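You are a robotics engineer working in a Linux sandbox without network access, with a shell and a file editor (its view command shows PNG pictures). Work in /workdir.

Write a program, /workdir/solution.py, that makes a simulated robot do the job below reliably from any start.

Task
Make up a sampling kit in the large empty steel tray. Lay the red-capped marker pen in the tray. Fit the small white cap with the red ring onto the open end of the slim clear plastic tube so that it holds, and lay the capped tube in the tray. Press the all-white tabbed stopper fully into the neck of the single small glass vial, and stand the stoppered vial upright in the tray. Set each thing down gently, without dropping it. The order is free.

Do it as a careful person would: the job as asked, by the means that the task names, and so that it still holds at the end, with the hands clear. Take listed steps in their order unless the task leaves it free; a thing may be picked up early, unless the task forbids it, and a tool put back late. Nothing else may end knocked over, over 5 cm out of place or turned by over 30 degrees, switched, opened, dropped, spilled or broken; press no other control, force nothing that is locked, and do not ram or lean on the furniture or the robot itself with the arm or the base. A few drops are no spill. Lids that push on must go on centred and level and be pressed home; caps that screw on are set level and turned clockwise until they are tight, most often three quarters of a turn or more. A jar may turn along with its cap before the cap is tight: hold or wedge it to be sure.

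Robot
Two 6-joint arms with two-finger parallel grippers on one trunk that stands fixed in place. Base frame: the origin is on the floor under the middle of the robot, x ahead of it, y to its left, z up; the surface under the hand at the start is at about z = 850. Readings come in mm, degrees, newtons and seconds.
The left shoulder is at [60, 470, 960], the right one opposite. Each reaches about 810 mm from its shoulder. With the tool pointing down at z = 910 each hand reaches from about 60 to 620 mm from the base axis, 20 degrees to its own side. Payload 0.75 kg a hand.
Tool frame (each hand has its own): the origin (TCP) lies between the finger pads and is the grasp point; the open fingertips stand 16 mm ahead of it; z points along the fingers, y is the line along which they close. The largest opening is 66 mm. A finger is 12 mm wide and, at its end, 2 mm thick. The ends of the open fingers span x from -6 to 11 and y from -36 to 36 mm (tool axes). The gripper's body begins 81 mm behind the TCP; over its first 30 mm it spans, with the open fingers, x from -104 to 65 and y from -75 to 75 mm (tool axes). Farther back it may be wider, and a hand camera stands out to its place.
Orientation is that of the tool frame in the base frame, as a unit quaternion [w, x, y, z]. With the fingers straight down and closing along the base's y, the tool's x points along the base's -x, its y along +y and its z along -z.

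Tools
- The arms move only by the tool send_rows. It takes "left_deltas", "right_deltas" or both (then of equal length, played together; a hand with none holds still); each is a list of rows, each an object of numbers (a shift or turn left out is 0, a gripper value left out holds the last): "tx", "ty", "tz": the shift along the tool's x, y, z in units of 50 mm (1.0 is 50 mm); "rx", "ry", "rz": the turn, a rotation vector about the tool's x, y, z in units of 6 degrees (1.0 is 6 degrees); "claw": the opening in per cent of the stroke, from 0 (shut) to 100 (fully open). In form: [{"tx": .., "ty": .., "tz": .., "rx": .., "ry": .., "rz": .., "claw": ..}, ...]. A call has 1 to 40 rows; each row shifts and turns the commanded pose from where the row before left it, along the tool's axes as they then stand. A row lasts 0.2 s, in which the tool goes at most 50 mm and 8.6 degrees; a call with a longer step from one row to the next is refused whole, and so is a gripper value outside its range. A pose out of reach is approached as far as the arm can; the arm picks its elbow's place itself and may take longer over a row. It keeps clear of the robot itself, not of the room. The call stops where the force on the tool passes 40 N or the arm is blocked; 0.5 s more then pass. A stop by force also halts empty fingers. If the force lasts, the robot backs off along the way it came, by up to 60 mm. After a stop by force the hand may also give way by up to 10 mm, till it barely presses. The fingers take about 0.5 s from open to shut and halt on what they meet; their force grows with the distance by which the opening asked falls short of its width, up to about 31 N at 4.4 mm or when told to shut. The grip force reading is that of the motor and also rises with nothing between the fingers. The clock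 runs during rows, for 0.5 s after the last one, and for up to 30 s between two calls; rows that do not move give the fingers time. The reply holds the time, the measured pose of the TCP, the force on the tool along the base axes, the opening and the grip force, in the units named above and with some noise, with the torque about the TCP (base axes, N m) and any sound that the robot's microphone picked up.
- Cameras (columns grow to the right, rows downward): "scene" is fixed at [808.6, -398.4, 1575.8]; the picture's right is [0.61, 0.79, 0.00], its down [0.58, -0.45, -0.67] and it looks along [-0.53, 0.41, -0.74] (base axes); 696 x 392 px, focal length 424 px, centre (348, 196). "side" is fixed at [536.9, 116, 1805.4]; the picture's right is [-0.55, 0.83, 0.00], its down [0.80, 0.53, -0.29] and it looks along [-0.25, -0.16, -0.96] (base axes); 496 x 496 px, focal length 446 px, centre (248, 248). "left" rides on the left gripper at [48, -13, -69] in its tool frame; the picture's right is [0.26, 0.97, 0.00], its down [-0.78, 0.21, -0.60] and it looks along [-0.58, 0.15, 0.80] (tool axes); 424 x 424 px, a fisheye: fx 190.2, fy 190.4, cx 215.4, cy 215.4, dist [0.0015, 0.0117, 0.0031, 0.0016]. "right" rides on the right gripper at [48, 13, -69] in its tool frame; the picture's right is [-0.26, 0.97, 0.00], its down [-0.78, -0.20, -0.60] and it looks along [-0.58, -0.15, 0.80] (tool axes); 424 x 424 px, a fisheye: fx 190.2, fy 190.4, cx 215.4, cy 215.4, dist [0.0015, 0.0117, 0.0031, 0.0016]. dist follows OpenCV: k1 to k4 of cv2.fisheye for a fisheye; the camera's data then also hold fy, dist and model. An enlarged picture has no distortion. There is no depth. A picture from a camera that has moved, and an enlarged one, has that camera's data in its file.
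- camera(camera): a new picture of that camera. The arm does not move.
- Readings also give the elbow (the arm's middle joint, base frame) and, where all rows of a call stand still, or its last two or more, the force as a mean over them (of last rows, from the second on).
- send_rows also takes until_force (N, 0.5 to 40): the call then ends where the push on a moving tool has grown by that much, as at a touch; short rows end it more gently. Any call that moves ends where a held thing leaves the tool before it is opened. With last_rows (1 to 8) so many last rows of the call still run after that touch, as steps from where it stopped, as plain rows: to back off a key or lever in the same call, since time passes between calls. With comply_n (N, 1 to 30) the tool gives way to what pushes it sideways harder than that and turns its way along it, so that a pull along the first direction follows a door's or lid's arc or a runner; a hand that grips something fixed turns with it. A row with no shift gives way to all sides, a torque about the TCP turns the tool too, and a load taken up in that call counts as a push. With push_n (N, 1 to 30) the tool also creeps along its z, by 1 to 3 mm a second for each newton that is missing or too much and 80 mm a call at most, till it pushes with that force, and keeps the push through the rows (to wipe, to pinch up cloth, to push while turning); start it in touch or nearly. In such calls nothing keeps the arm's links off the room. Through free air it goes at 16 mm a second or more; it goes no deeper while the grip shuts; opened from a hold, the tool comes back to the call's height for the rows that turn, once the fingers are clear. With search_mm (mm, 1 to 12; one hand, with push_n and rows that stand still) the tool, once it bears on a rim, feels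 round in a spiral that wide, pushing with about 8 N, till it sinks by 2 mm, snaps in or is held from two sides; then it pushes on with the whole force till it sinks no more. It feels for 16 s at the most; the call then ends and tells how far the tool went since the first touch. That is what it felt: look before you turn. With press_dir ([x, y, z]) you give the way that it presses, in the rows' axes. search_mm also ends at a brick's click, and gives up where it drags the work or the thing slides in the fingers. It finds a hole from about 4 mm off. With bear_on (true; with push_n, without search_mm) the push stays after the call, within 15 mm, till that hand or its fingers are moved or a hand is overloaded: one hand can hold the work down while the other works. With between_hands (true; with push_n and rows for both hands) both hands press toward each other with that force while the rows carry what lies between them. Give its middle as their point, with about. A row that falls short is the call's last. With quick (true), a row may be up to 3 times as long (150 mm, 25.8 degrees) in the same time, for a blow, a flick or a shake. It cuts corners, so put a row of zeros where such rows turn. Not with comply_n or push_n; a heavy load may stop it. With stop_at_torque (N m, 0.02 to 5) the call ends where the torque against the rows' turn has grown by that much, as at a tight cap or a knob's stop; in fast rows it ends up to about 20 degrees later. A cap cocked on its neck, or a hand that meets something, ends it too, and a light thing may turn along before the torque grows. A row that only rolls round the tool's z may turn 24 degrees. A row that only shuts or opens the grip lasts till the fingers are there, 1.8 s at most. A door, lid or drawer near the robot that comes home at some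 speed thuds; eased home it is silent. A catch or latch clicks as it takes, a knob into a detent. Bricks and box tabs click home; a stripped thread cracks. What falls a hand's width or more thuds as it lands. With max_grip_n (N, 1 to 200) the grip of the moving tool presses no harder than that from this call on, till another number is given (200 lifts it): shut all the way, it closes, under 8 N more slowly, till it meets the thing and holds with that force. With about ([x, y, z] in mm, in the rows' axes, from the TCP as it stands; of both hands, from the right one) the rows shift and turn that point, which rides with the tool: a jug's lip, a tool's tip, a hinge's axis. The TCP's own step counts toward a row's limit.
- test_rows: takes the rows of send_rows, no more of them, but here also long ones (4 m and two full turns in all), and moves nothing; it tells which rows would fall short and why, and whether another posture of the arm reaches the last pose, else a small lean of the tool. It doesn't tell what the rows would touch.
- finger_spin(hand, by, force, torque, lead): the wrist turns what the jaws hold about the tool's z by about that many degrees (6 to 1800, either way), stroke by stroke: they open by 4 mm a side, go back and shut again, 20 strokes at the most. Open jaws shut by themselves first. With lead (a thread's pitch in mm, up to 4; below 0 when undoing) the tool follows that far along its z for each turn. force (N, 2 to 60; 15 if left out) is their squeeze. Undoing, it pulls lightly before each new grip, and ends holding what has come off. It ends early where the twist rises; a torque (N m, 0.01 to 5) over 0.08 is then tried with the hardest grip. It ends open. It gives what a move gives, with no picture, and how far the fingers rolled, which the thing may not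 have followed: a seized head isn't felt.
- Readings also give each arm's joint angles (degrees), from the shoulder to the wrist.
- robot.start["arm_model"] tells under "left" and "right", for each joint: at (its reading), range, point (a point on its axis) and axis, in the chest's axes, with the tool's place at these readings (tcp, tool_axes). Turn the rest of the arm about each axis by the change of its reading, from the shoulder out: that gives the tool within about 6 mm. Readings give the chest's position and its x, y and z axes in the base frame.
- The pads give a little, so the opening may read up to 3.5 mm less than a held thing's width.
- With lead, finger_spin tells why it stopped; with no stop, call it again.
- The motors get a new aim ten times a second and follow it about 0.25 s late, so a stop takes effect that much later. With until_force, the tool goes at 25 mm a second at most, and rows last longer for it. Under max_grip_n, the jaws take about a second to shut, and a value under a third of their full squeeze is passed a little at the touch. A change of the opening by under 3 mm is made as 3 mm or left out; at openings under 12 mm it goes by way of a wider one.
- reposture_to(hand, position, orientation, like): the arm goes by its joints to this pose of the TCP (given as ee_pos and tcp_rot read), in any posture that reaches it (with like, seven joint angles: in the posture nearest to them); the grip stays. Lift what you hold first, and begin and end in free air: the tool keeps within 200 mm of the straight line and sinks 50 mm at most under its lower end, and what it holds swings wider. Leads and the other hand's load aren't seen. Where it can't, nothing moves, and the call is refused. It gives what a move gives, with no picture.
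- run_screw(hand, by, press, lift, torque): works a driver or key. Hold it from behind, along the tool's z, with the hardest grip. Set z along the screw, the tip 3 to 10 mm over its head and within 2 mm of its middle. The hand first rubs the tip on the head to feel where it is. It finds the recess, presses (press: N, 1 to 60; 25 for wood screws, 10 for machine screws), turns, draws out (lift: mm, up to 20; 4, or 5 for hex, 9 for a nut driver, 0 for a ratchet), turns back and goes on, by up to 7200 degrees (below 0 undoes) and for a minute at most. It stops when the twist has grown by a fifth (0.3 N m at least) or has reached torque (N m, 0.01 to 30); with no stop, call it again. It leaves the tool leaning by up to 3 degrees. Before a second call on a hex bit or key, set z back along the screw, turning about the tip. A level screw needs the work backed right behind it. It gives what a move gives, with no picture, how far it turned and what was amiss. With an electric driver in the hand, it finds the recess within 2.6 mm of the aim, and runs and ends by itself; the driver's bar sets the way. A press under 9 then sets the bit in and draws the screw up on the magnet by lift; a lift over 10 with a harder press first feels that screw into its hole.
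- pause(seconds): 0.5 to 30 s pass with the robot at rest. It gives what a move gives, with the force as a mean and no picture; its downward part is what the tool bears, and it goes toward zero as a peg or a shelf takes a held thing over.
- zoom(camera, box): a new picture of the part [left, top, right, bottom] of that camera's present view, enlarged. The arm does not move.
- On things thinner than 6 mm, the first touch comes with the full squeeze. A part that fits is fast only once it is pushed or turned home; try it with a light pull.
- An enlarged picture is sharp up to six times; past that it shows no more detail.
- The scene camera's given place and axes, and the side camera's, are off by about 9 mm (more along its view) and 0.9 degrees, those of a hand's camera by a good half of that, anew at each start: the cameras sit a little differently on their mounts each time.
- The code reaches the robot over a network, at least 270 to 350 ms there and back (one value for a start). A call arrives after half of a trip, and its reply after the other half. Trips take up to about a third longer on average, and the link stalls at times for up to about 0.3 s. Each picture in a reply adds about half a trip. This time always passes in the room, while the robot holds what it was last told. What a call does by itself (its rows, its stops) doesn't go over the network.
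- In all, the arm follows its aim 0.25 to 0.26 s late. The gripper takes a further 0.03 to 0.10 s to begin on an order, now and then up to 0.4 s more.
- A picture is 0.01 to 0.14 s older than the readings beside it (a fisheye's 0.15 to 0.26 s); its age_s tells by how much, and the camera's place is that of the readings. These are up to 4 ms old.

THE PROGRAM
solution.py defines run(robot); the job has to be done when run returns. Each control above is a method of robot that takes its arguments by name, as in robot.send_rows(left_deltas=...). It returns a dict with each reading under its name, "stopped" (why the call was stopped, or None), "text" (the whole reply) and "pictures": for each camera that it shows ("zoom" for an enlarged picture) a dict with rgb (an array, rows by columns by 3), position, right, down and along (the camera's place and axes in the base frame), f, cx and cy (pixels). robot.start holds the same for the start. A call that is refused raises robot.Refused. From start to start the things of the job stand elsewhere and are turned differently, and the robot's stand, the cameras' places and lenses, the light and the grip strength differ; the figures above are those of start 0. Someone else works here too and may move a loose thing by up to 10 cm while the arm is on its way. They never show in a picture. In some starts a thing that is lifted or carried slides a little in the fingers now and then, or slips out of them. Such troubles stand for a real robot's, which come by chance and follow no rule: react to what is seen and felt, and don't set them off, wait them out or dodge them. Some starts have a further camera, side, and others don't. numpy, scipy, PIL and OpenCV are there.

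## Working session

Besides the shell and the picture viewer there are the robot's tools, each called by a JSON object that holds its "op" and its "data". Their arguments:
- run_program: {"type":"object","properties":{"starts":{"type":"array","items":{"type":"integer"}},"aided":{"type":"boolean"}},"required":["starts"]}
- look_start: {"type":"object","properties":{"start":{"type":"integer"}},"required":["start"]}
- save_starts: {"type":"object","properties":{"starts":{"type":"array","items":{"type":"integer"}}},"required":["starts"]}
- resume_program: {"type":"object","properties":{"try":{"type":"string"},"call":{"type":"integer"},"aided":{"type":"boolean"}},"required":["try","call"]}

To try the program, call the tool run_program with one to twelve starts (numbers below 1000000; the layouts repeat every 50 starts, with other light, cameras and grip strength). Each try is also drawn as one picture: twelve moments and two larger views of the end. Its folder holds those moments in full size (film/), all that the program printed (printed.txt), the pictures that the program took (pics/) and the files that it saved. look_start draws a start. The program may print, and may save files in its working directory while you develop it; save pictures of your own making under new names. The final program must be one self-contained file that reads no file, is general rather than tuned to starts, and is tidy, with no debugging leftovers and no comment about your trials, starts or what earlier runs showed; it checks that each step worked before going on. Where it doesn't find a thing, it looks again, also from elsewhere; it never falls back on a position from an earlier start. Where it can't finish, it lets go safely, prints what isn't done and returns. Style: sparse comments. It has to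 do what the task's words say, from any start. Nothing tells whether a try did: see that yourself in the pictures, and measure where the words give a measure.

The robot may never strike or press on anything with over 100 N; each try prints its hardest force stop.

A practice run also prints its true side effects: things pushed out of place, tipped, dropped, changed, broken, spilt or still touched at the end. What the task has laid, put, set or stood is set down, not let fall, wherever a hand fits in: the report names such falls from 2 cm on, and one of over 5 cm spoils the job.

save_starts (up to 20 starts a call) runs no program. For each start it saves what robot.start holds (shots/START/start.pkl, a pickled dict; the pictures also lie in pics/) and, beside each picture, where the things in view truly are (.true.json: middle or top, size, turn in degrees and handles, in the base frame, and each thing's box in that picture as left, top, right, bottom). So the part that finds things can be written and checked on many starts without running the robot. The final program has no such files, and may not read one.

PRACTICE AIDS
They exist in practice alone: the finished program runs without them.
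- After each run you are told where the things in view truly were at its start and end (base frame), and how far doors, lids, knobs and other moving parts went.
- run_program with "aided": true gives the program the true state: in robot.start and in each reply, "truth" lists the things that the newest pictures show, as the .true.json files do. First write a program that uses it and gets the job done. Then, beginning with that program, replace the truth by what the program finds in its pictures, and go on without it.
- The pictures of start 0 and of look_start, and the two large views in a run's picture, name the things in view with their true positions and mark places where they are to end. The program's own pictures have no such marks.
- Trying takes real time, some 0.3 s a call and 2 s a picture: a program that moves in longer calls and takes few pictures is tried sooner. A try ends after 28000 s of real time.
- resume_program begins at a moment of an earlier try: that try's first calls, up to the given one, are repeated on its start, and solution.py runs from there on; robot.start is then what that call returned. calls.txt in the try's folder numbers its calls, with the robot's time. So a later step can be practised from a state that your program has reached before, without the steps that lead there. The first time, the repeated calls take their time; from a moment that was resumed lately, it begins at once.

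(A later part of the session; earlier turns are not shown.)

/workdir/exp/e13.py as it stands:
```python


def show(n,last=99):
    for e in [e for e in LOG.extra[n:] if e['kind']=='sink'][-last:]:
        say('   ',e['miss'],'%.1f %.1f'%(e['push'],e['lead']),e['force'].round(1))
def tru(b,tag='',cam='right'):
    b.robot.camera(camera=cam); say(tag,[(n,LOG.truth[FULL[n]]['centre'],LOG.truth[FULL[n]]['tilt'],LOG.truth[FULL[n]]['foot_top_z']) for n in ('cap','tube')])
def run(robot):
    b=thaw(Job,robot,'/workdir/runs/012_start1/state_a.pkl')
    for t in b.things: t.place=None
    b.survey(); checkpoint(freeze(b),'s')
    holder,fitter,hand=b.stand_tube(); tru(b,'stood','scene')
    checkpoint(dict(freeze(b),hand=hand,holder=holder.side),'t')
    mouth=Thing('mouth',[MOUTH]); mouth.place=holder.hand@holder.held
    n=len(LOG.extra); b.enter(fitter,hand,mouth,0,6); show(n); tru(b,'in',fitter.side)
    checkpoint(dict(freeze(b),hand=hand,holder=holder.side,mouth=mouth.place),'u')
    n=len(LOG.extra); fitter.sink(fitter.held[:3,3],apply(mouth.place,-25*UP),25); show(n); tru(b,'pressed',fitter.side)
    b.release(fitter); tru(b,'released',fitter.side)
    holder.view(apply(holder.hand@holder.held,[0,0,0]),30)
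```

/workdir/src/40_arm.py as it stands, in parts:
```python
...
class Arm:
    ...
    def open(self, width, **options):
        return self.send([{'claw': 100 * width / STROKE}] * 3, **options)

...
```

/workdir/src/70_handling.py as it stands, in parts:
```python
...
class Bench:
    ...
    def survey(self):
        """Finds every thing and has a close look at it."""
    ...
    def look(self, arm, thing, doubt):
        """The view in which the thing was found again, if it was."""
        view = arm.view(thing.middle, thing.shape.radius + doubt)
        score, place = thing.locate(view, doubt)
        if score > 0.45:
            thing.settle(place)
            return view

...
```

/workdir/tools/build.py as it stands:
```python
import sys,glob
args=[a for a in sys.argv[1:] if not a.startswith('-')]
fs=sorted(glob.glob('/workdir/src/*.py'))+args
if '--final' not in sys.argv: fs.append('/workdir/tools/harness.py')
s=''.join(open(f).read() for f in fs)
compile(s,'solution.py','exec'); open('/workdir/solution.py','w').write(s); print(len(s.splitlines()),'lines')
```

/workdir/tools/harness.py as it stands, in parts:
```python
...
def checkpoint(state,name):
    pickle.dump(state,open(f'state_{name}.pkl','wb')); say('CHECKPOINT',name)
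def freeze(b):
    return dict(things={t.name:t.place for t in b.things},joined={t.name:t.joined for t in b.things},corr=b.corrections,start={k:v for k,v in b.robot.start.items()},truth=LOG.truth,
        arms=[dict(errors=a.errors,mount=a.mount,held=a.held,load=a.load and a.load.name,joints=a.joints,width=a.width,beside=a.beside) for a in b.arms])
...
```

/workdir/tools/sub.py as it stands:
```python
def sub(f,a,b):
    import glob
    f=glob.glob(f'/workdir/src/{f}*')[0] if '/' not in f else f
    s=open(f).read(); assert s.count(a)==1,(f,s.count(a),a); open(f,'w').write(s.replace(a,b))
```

View /workdir/v/a.png

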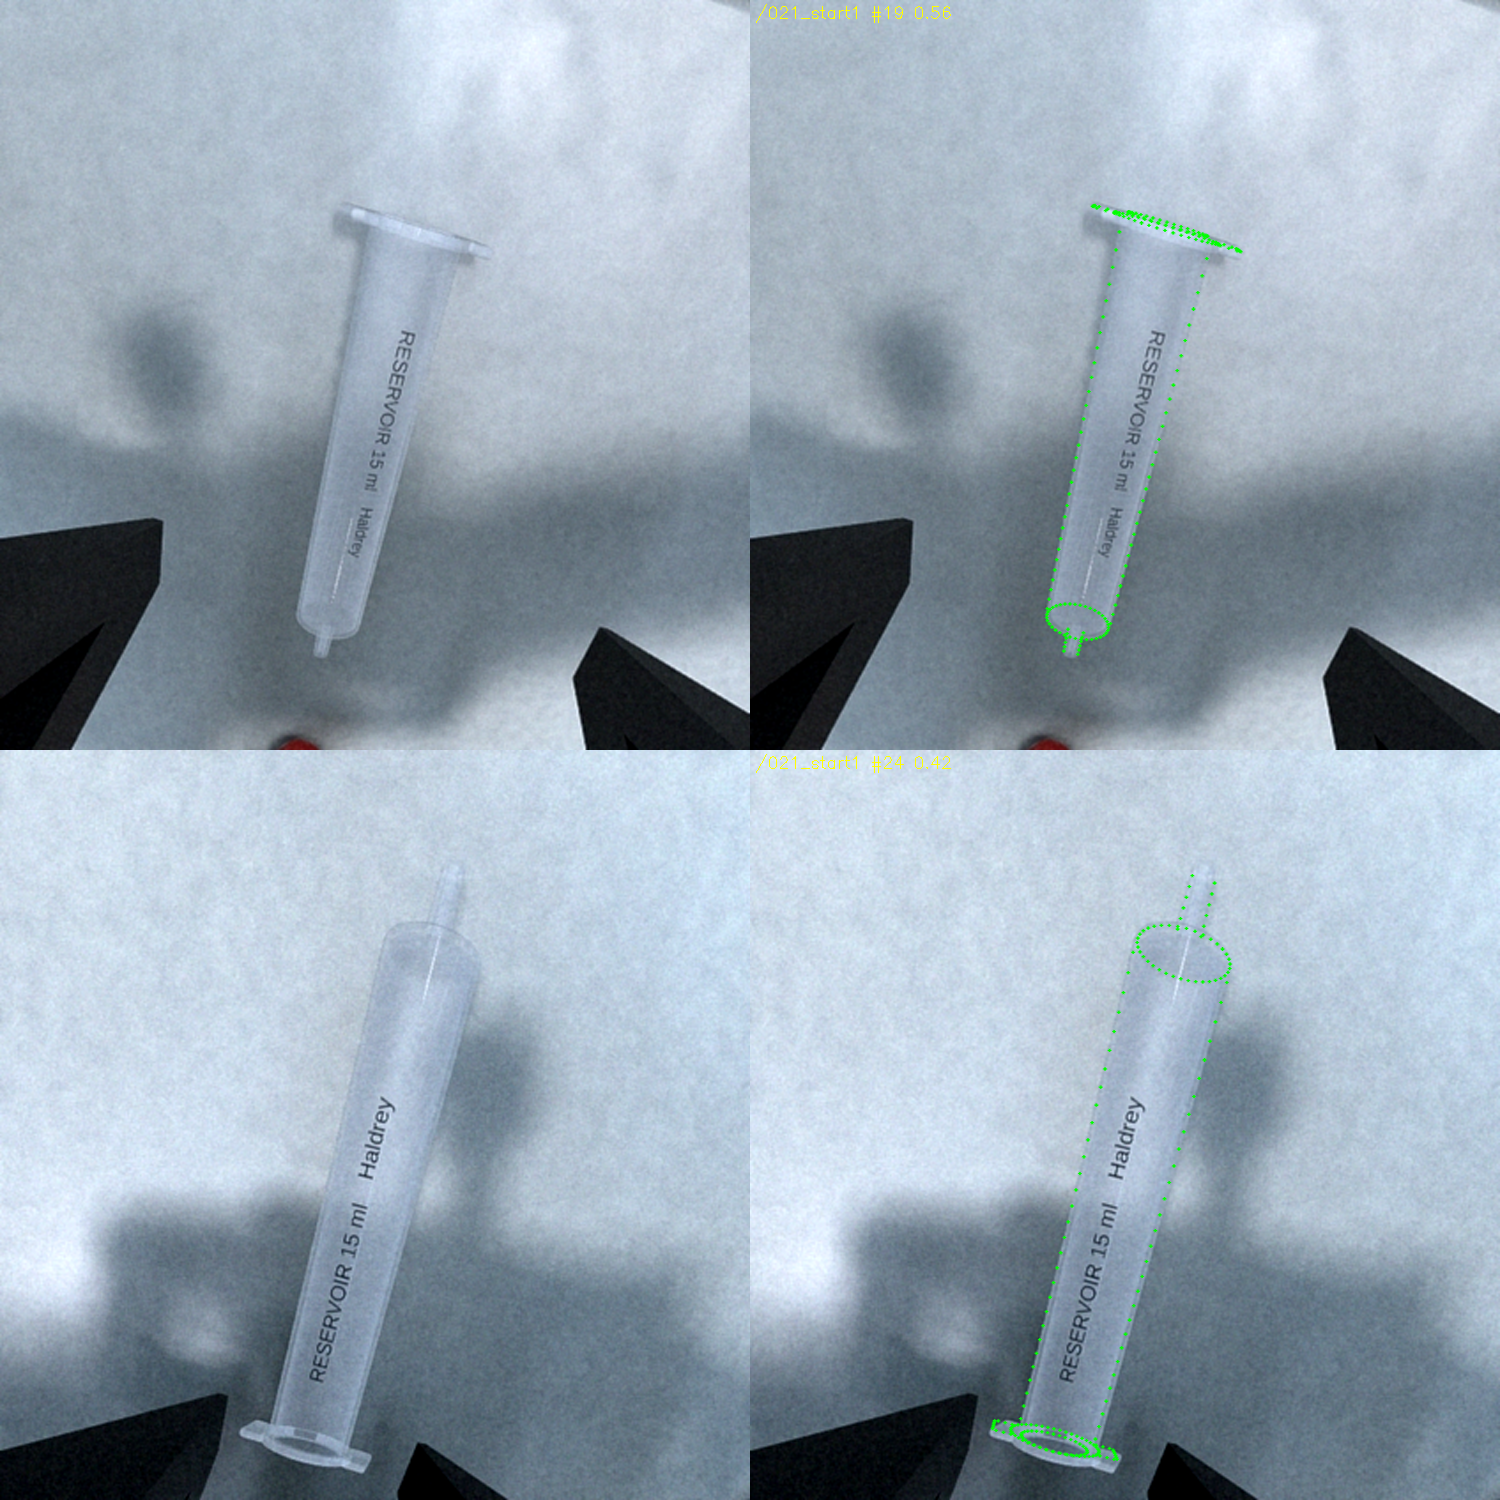

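```bash
cd /workdir && python3 - <<'EOF'
import sys; sys.path.insert(0,'tools')
from sub import sub
sub('70','if score > 0.45:','if score > 0.3:')
s=open('exp/e13.py').read()
s=s.replace("""'/workdir/runs/012_start1/state_a.pkl')
    for t in b.things: t.place=None
    b.survey(); checkpoint(freeze(b),'s')
""","""'/workdir/runs/021_start1/state_s.pkl')
""")
open('exp/e13.py','w').write(s)
EOF
python3 tools/build.py exp/e13.py
```

```text
1237 lines
```

{"op": "resume_program", "data": {"try": "021_start1", "call": 79, "aided": true}}

```text
start 1: the program crashed; ended at 309 s after 12 calls; force stops 0; side effects: reservoir is still touched; picture: runs/022_start1/film.png
truly, at the start (base frame, mm): marker pen middle [455.0, 56.0, 859.0], turned 164.0 degrees; steel instrument tray top [512.0, -124.0, 851.0], turned 54.0 degrees; plastic reservoir tube middle [298.0, 72.0, 859.0], turned -91.0 degrees; white tabbed stopper middle [267.0, -150.0, 860.0], turned 154.0 degrees; vial neck top [361.0, -216.0, 882.0], turned 41.0 degrees; empty glass vial middle [361.0, -216.0, 872.0], turned 41.0 degrees; red-ringed cap middle [250.0, -50.0, 864.0], turned -90.0 degrees; steel instrument tray middle [512.0, -124.0, 861.0], turned 54.0 degrees
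truly, at the end (base frame, mm): marker pen middle [455.0, 56.0, 859.0], turned 164.0 degrees; steel instrument tray top [512.0, -124.0, 851.0], turned 54.0 degrees; plastic reservoir tube middle [298.0, 70.0, 872.0], turned -90.0 degrees; white tabbed stopper middle [267.0, -150.0, 860.0], turned 154.0 degrees; vial neck top [361.0, -216.0, 882.0], turned 41.0 degrees; empty glass vial middle [361.0, -216.0, 872.0], turned 41.0 degrees; red-ringed cap middle [250.0, -50.0, 864.0], turned -90.0 degrees; steel instrument tray middle [512.0, -124.0, 861.0], turned 54.0 degrees
truly, parts that move: lab balance side door slides from 0 (shut) to 108 (open) mm: 0 at the start, 0 to 0 on the way, 0 at the end
Traceback (most recent call last):
  File "solution.py", line 1235, in run
    try: _run(robot)
         ~~~~^^^^^^^
  File "solution.py", line 1145, in run
    holder,fitter,hand=b.stand_tube(); tru(b,'stood','scene')
                       ~~~~~~~~~~~~^^
  File "solution.py", line 1131, in stand_tube
    _, hand = self.fetch(cap, seats, [fitter])
              ~~~~~~~~~~^^^^^^^^^^^^^^^^^^^^^^
  File "solution.py", line 1076, in fetch
    raise Trouble(f'no way to move the {thing.name}')
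<run_path>.Trouble: no way to move the cap
```

```bash
cd /workdir && cut -c1-170 runs/022_start1/diag.txt | head -120
```

```text
#0 t278 plan tube 1.4 left [271.  70. 856.] tilt 14 -> [299. -76. 931.] tilt 75 True
#0 t278 plan cap 0.0 right [249. -52. 868.] tilt 0 -> [ 358. -132.  956.] tilt 0 True
#0 t278 plan tube 2.6 left [294.  70. 855.] tilt 1 -> [294.  14. 855.] tilt 1 False
#0 t278 plan cap 0.2 left [250. -53. 868.] tilt 12 -> [301.  65. 956.] tilt 12 True
#0 t278 plan cap 0.0 right [249. -52. 868.] tilt 0 -> [ 358. -132.  956.] tilt 0 True
#0 t278 plan tube 1.5 left [271.  70. 856.] tilt 14 -> [311. -75. 931.] tilt 75 True
#5 t296 look l tube (10,) 0.40 moved [-0.8 -0.9  1.4] err [ 1.  -3.3  2.1] tilt 89.1/89
#8 t301 look l tube (5,) 0.41 moved [ 0.2 -0.4 -3.8] err [ 1.2 -3.7 -1.7] tilt 89.0/89
#12 t309 held l tube w17.1 0.44 moved [ 0.2  0.7 -0.7] [ 0.3  0.4 -1. ] err [ 0.2 -4.3 -1.8] tilt 89.1/89
#12 t309 plan tube 1.0 left False -> [310. -76. 930.] tilt 75 True
#12 t309 plan cap inf right [249. -52. 868.] tilt 0 -> [307. -74. 956.] tilt 0 True
#12 t309 Traceback (most recent call last):
  File "solution.py", line 1235, in run
    try: _run(robot)
         ~~~~^^^^^^^
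  File "solution.py", line 1145, in run
    holder,fitter,hand=b.stand_tube(); tru(b,'stood','scene')
                       ~~~~~~~~~~~~^^
  File "solution.py", line 1131, in stand_tube
    _, hand = self.fetch(cap, seats, [fitter])
              ~~~~~~~~~~^^^^^^^^^^^^^^^^^^^^^^
  File "solution.py", line 1076, in fetch
    raise Trouble(f'no way to move the {thing.name}')
<run_path>.Trouble: no way to move the cap

#12 t309 end; cpu 6
```

```bash
cd /workdir && ls && wc -l src/* exp/* tools/* && cat src/10_geometry.py src/20_vision.py
```

```text
exp
pics
runs
shots
solution.py
src
start0
tools
v
    71 src/10_geometry.py
   273 src/20_vision.py
   101 src/30_shapes.py
   230 src/40_arm.py
    98 src/50_calibration.py
    74 src/60_things.py
   229 src/70_handling.py
    59 src/80_job.py
    17 exp/e1.py
    12 exp/e10.py
    23 exp/e11.py
    24 exp/e12.py
    17 exp/e13.py
    20 exp/e2.py
    30 exp/e3.py
    32 exp/e4.py
    11 exp/e5.py
    26 exp/e6.py
    12 exp/e7.py
    22 exp/e8.py
    37 exp/e9.py
    13 tools/an1.py
    26 tools/an2.py
    24 tools/an3.py
    24 tools/an4.py
    19 tools/an5.py
    27 tools/base.py
     6 tools/build.py
    22 tools/c1.py
    55 tools/dev.py
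    85 tools/harness.py
    18 tools/j1.py
    10 tools/j2.py
    18 tools/j3.py
    13 tools/j4.py
    25 tools/kin.py
    14 tools/logw.py
    43 tools/m1.py
    18 tools/m2.py
    32 tools/m3.py
    23 tools/m4.py
    58 tools/m5.py
    58 tools/m6.py
    23 tools/meas.py
    15 tools/mont.py
    13 tools/n1.py
     6 tools/n2.py
    14 tools/n3.py
    31 tools/p1.py
    25 tools/s1.py
     6 tools/s2.py
    21 tools/s3.py
     7 tools/s4.py
    15 tools/s5.py
    13 tools/s6.py
     4 tools/sub.py
    17 tools/t1.py
    17 tools/t2.py
     9 tools/truth.py
    11 tools/v1.py
  2296 total
import cv2
import numpy as np
from scipy.ndimage import maximum_filter1d
from scipy.optimize import least_squares
from scipy.spatial.transform import Rotation

BENCH = 850.0
UP = np.array([0.0, 0.0, 1.0])
DOWN = np.diag([-1.0, 1.0, -1.0])
RANDOM = np.random.default_rng(0)


# Geometry: poses are 4 x 4 matrices, in mm and degrees.

def unit(v):
    v = np.asarray(v, float)
    return v / (np.linalg.norm(v, axis=-1, keepdims=True) + 1e-12)


def grid(*axes):
    return np.stack(np.meshgrid(*axes, indexing='ij'), -1).reshape(-1, len(axes))


def turn(vector):
    return Rotation.from_rotvec(np.asarray(vector, float), degrees=True).as_matrix()


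def turn_of(matrix):
    return Rotation.from_matrix(matrix).as_rotvec(degrees=True)


def yawed(degrees):
    return turn(np.multiply.outer(degrees, UP))


def turn_between(a, b):
    return turn(unit(np.cross(a, b)) * angle(a, b))


def angle(a, b):
    return np.degrees(np.arccos(np.clip(unit(a) @ unit(b), -1, 1)))


def heading(v):
    return np.degrees(np.arctan2(v[1], v[0]))


def pose(place=(0, 0, 0), axes=np.eye(3)):
    matrix = np.zeros(np.broadcast_shapes(np.shape(place)[:-1], np.shape(axes)[:-2]) + (4, 4))
    matrix[..., :3, :3], matrix[..., :3, 3], matrix[..., 3, 3] = axes, place, 1
    return matrix


def inverse(matrix):
    return np.linalg.inv(matrix)


def apply(matrix, points):
    return np.asarray(points, float) @ matrix[:3, :3].T + matrix[:3, 3]


def along(distance):
    return pose(np.multiply.outer(distance, UP))


def shifted(matrix, shift):
    return pose(shift) @ matrix


def spun(matrix, rotation, about):
    return pose(about - rotation @ about, rotation) @ matrix


# Seeing: outlines of known shapes are matched to the edges in a picture.

ANY, LIGHT, RED, MILKY = range(4)
BINS = 16
# From the logarithms of red, green and blue to lightness, redness and the bluish haze of clear plastic.
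CUES = np.float32([[1 / 3, 1 / 3, 1 / 3], [0.5, -0.25, -0.25], [-0.3, -0.25, 0.69]])


def project(lens, place, points):
    x, y, z = np.moveaxis((np.asarray(points, float) - place[:3, 3]) @ place[:3, :3], -1, 0)
    if 'dist' in lens:
        off = np.hypot(x, y) + 1e-9
        theta = np.arctan2(off, z)
        gain = theta * np.polyval([*lens['dist'][::-1], 1], theta ** 2) / off
    else:
        gain = 1 / np.maximum(z, 1)
    return np.stack([lens['cx'] + lens['f'] * gain * x - 0.5, lens['cy'] + lens['f'] * gain * y - 0.5], -1)


def given_place(picture):
    u, _, v = np.linalg.svd(np.column_stack([picture[k] for k in ('right', 'down', 'along')]))
    return pose(picture['position'], u @ v)


class View:
    def __init__(self, picture, place=None, hides=None):
        self.data, self.hides = picture, hides
        self.place = given_place(picture) if place is None else place
        self.eye = self.place[:3, 3]
        self.size = np.array(picture['rgb'].shape[1::-1])
        self.planes = np.log(cv2.GaussianBlur(picture['rgb'].astype(np.float32), (0, 0), 0.7) + 20) @ CUES.T
        smooth = cv2.GaussianBlur(self.planes, (0, 0), 0.8)
        self.dx, self.dy = (cv2.Sobel(smooth, -1, *order, scale=0.125) for order in ((1, 0), (0, 1)))
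        light, _, milky = np.percentile(np.hypot(self.dx, self.dy), 30, axis=(0, 1))
        self.grain = np.float32([light, light, np.hypot(light, 0.0035), 0.7 * milky]).clip([0.0015] * 3 + [0.0004])
        self.maps = {}

    def project(self, points):
        return project(self.data, self.place, points)

    def ray(self, pixel):
        d = self.data
        x, y = (pixel[0] + 0.5 - d['cx']) / d['f'], (pixel[1] + 0.5 - d['cy']) / d['f']
        theta = off = np.hypot(x, y) + 1e-9
        if 'dist' not in d:
            return unit(self.place[:3, :3] @ [x, y, 1])
        for _ in range(4):
            theta = off / np.polyval([*d['dist'][::-1], 1], theta ** 2)
        return unit(self.place[:3, :3] @ [x, y, off / np.tan(theta)])

    def scale(self, point):
        """Pixels per mm at a point."""
        return self.data['f'] / np.linalg.norm(point - self.eye, axis=-1)

    def holds(self, pixels, margin=2):
        return np.all((pixels >= margin) & (pixels < self.size - 1 - margin), axis=-1)

    def sample(self, image, pixels):
        flat = pixels.reshape(-1, pixels.shape[-2], 2).astype(np.float32)
        values = cv2.remap(image, flat, None, cv2.INTER_LINEAR, borderMode=cv2.BORDER_REPLICATE)
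        return values.reshape(pixels.shape[:-1] + image.shape[2:])

    def edge_maps(self, stride):
        """For each cue and direction, how much more edge lies at a place than round about it."""
        if stride not in self.maps:
            power = self.dx ** 2 + self.dy ** 2
            floor = (5 * self.grain) ** 2
            maps = np.zeros((4, BINS, *(-(-self.size[::-1] // stride))), np.float32)
            spread = np.ones((2 * (stride // 2) + 1,) * 2, np.uint8)
            for k in range(BINS):
                a = 2 * np.pi * k / BINS
                across = np.float32(np.cos(a)) * self.dx + np.float32(np.sin(a)) * self.dy
                shares = [(across ** 2).sum(2) / (power.sum(2) + floor[ANY]),
                          *(across.clip(0) ** 2 / (power + floor[1:])).transpose(2, 0, 1)]
                for cue, share in enumerate(shares):
                    pooled = cv2.dilate(share ** 3, spread)[::stride, ::stride]
                    maps[cue, k] = cv2.GaussianBlur(pooled, (0, 0), 0.6) - cv2.blur(pooled, (17, 17))
            self.maps[stride] = maps.reshape(4 * BINS, *maps.shape[2:])
        return self.maps[stride]


class Shape:
    """Edges of a body about its z axis: rings (r, z), walls (r0, z0, r1, z1) and wires (corners).

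    Each may end in a cue: LIGHT, RED or MILKY, and the way in which that grows, as (outward, upward) or, for a
    wire, as a vector. Solids (r, z0, z1) hide what lies behind them.
    """

    def __init__(self, rings=(), walls=(), wires=(), solids=(), balls=(), step=1.5):
        self.walls, self.solids, self.balls, self.step = walls, solids, np.array(balls, float), step
        rows = []
        for r, z, *cue in rings:
            a = np.linspace(0, 2 * np.pi, max(8, int(2 * np.pi * r / step)), endpoint=False)
            out = np.column_stack([np.cos(a), np.sin(a), 0 * a])
            kind, dr, dz = cue or (ANY, 0, 0)
            rows.append(np.column_stack([r * out + z * UP, np.cross(UP, out), dr * out + dz * UP, kind + 0 * a]))
        for corners, *cue in wires:
            rows += [self.line(a, b, *cue) for a, b in zip(corners, corners[1:])]
        self.rows = np.vstack(rows)
        low, high = self.rows[:, :3].min(0), self.rows[:, :3].max(0)
        self.middle, self.radius = (low + high) / 2, np.linalg.norm(high - low) / 2

    def line(self, a, b, kind=ANY, toward=(0, 0, 0)):
        a, b = np.asarray(a, float), np.asarray(b, float)
        length = np.sqrt((b - a) @ (b - a))
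        count = min(max(1, round(length / self.step)), 30)
        rows = np.empty((count, 10))
        rows[:, :3] = a + (np.arange(count)[:, None] + 0.5) / count * (b - a)
        rows[:, 3:] = *(b - a) / length, *toward, kind
        return rows

    def edges(self, eye):
        """Rows of point, tangent, way of the cue and kind of the cue, for what shows from the eye."""
        rows = [self.rows]
        for r0, z0, r1, z1, *cue in self.walls:
            kind, dr = cue or (ANY, 0)
            cosine = (r0 + (r1 - r0) * (eye[2] - z0) / (z1 - z0)) / max(np.hypot(eye[0], eye[1]), 1e-6)
            for side in (-1, 1) if abs(cosine) < 0.9 else ():
                a = np.arctan2(eye[1], eye[0]) + side * np.arccos(cosine)
                out = np.array([np.cos(a), np.sin(a), 0])
                rows.append(self.line(r0 * out + z0 * UP, r1 * out + z1 * UP, kind, dr * out))
        rows = np.vstack(rows)
        return rows[~self.hides(rows[:, :3], eye)]

    def distance(self, points):
        (*_, low, radius), (*_, high, _) = self.balls[[0, -1]]
        return np.linalg.norm(points - points[..., 2:].clip(low, high) * UP, axis=-1) - radius

    def hides(self, points, eye, margin=-0.02):
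        rays = eye - points
        rise = np.where(abs(rays[:, 2]) < 1e-6, 1e-6, rays[:, 2])
        nearest = -np.sum(points[:, :2] * rays[:, :2], 1) / (np.sum(rays[:, :2] ** 2, 1) + 1e-9)
        hidden = np.zeros(len(points), bool)
        for r, z0, z1 in self.solids:
            a, b = np.sort([(z0 - margin - points[:, 2]) / rise, (z1 + margin - points[:, 2]) / rise], 0)
            s = np.clip(nearest, np.maximum(a, 0), b)
            hidden |= (b > 0) & (np.linalg.norm(points[:, :2] + s[:, None] * rays[:, :2], axis=1) < r + margin)
        return hidden


def outline(view, shape, place):
    """The shape's edge points that the view can show, with their pixels, normals in the picture and cues."""
    rows = shape.edges((view.eye - place[:3, 3]) @ place[:3, :3])
    if view.hides:
        rows = rows[~view.hides(apply(place, rows[:, :3]))]
    points = apply(place, [rows[:, :3], rows[:, :3] + 0.1 * rows[:, 3:6], rows[:, :3] + 0.1 * rows[:, 6:9]])
    pixels, ahead, toward = view.project(points)
    normals = unit(ahead - pixels)[:, ::-1] * [1, -1]
    normals[np.sum(normals * (toward - pixels), 1) < 0] *= -1
    return points[0], pixels, normals, rows[:, 9].astype(int)


def sweep(view, shape, guesses, cell, grain, level=True, taken=()):
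    """Slides each guess over its own square, cell mm wide, past the balls taken. Gives (score, pose), best first."""
    found = []
    middles = (np.asarray(guesses) @ [*shape.middle, 1])[:, :3]
    inside = view.holds(view.project(middles), -0.5 * cell * view.scale(middles.mean(0)))
    if not inside.any():
        return found
    scales = view.scale(middles[inside])
    stride = max(1, round(grain * np.median(scales)))
    half = int(np.ceil(0.7 * cell * scales.max() / stride))
    maps = view.edge_maps(stride)
    free = np.ones(maps.shape[1:], np.float32)
    for *centre, radius in taken:
        cv2.circle(free, np.round(view.project(centre) / stride).clip(-1e4, 1e4).astype(int).tolist(),
                   round((radius + 5) * view.scale(centre) / stride), 0, -1)
    maps = np.pad(maps * free, ((0, 0), (2 * half, 2 * half), (2 * half, 2 * half)))
    windows = np.lib.stride_tricks.sliding_window_view(maps, (2 * half + 1,) * 2, axis=(1, 2))
    for guess, middle in zip(np.asarray(guesses)[inside], middles[inside]):
        _, pixels, normals, cues = outline(view, shape, guess)
        u, v = np.round(pixels / stride).astype(int).T + half
        keep = (u >= 0) & (v >= 0) & (u < windows.shape[2]) & (v < windows.shape[1])
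        if keep.sum() < 12:
            continue
        bins = np.round(np.arctan2(normals[:, 1], normals[:, 0]) * BINS / (2 * np.pi)).astype(int) % BINS
        sides = np.linalg.svd(pixels[keep] - pixels[keep].mean(0), full_matrices=False)[0].T * keep.sum() ** 0.5
        total, *lopsided = np.tensordot(np.vstack([keep[keep], sides]).astype(np.float32),
                                        windows[(cues * BINS + bins)[keep], v[keep], u[keep]], 1)
        score = (total - 0.5 * np.hypot(*lopsided)) / (len(u) + 10)
        row, column = np.unravel_index(score.argmax(), score.shape)
        ray = view.ray(view.project(middle) + stride * np.array([column - half, row - half]))
        if level:
            moved = shifted(guess, view.eye + ray * (middle[2] - view.eye[2]) / ray[2] - middle)
        else:
            moved = spun(guess, turn_between(middle - view.eye, ray), view.eye)
        found.append((float(score.max()), moved))
    return sorted(found, key=lambda item: -item[0])


def nearest_edges(view, pixels, normals, cues, reach):
    """How far along each normal the best edge lies, and how sure it is."""
    steps = np.arange(-reach - 1.25, reach + 1.26, 0.5)
    tangents = normals[:, ::-1] * [1, -1]
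    spots = (pixels[:, None, None] + np.linspace(-2.5, 2.5, 5)[:, None, None] * tangents[:, None, None]
             + steps[:, None] * normals[:, None, None])
    profile = view.sample(view.planes, spots).mean(1)
    rise = (profile[:, 3:] - profile[:, :-3]) / 1.5
    steps = (steps[3:] + steps[:-3]) / 2
    slope = np.choose(cues[:, None], [np.linalg.norm(rise, axis=2), *rise.transpose(2, 0, 1)]).clip(0)
    peak = (slope[:, 1:-1] >= slope[:, 2:]) & (slope[:, 1:-1] >= slope[:, :-2])
    sure = slope ** 2 / (slope ** 2 + (4 * view.grain[cues, None]) ** 2)
    merit = peak * (sure * slope ** 0.3)[:, 1:-1] / (1 + (steps[1:-1] / reach) ** 2)
    rows, best = np.arange(len(pixels)), merit.argmax(1) + 1
    low, mid, high = slope[rows, best - 1], slope[rows, best], slope[rows, best + 1]
    offset = steps[best] + 0.25 * np.clip((high - low) / (2 * mid - low - high + 1e-9), -1, 1)
    return offset, sure[rows, best] * (merit.max(1) > 0) * view.holds(pixels)


def support(view, shape, place):
    """The share of the outline that lies on edges."""
    _, pixels, normals, cues = outline(view, shape, place)
    if len(pixels) < 12:
        return 0.0
    offset, sure = nearest_edges(view, pixels, normals, cues, 2.5)
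    return float(np.mean(sure * np.exp(-(offset / 1.5) ** 2)))


def fit(view, shape, place, sway, lean, reaches=(6, 5, 4, 3, 2, 2)):
    """Refines a pose that may be off by sway (mm) and lean (degrees), along and about the base's axes."""
    stiffness = 1 / np.concatenate([np.broadcast_to(sway, 3), np.broadcast_to(lean, 3)]).astype(float) ** 2
    start = place
    for reach in reaches:
        points, pixels, normals, cues = outline(view, shape, place)
        if view.holds(pixels).sum() < 12:
            break
        offset, sure = nearest_edges(view, pixels, normals, cues, reach)
        middle = apply(place, shape.middle)
        moves = [points + 0.1 * axis for axis in np.eye(3)]
        moves += [points + np.radians(0.1) * np.cross(axis, points - middle) for axis in np.eye(3)]
        slopes = np.sum((view.project(moves) - pixels) * normals, 2).T / 0.1
        astray = np.concatenate([middle - apply(start, shape.middle), turn_of(place[:3, :3] @ start[:3, :3].T)])
        change = np.zeros(6)
        for width in (reach, reach / 1.5, reach / 2, reach / 2):
            weight = 0.25 * sure / (1 + ((offset - slopes @ change) / width) ** 2) ** 2
            change = np.linalg.solve(slopes.T * weight @ slopes + np.diag(stiffness),
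                                     slopes.T * weight @ offset - stiffness * astray)
        place = shifted(spun(place, turn(change[3:]), middle), change[:3])
    return place


def best_fit(view, shape, places, sway, lean, reaches=(6, 5, 4, 3, 2, 2)):
    """Support and pose of the best of the fits from these poses."""
    fits = [fit(view, shape, place, sway, lean, reaches) for place in places]
    return max(((support(view, shape, place), place) for place in fits), key=lambda item: item[0], default=(0, None))


def enlarged(robot, camera, lens, place, point, radius):
    size = np.array(lens['rgb'].shape[1::-1])
    half = np.clip(lens['f'] * np.arctan2(radius, np.linalg.norm(point - place[:3, 3])), size[1] / 12, size[1] / 2)
    middle = np.clip(project(lens, place, point), half, size - half)
    return robot.zoom(camera=camera, box=[round(v) for v in (*middle - half, *middle + half)])['pictures']['zoom']


def mosaic(robot, camera, region):
    """One picture, enlarged three times, of all that a fixed camera shows of a region."""
    lens = robot.start['pictures'][camera]
    size = np.array(lens['rgb'].shape[1::-1])
    pixels = project(lens, given_place(lens), region)
    low = pixels.min(0).clip(0, size - size // 3).astype(int)
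    high = (pixels.max(0) - size // 3).clip(low, size - size // 3).astype(int)
    whole = 3 * (high - low + size // 3)
    cx, cy = 3 * ([lens['cx'], lens['cy']] - low)
    total = np.zeros((*whole[::-1], 4), np.float32)
    fade = np.outer(*(np.minimum(np.arange(1, n + 1), np.arange(n, 0, -1)).clip(0, 30) for n in size[::-1]))
    for corner in grid(*map(np.linspace, low, high, np.ceil((high - low) / (size / 3 - 10)).astype(int) + 1)):
        tile = robot.zoom(camera=camera, box=[int(v) for v in (*corner, *corner + size // 3)])['pictures']['zoom']
        gain = 3 * lens['f'] / tile['f']
        warp = np.array([[gain, 0, cx - gain * tile['cx']], [0, gain, cy - gain * tile['cy']]])
        total += cv2.warpAffine(np.dstack([tile['rgb'] * fade[..., None], fade]).astype(np.float32), warp, whole.tolist())
    return {**lens, 'rgb': total[..., :3] / (total[..., 3:] + 1e-6), 'f': 3 * lens['f'], 'cx': cx, 'cy': cy}
```

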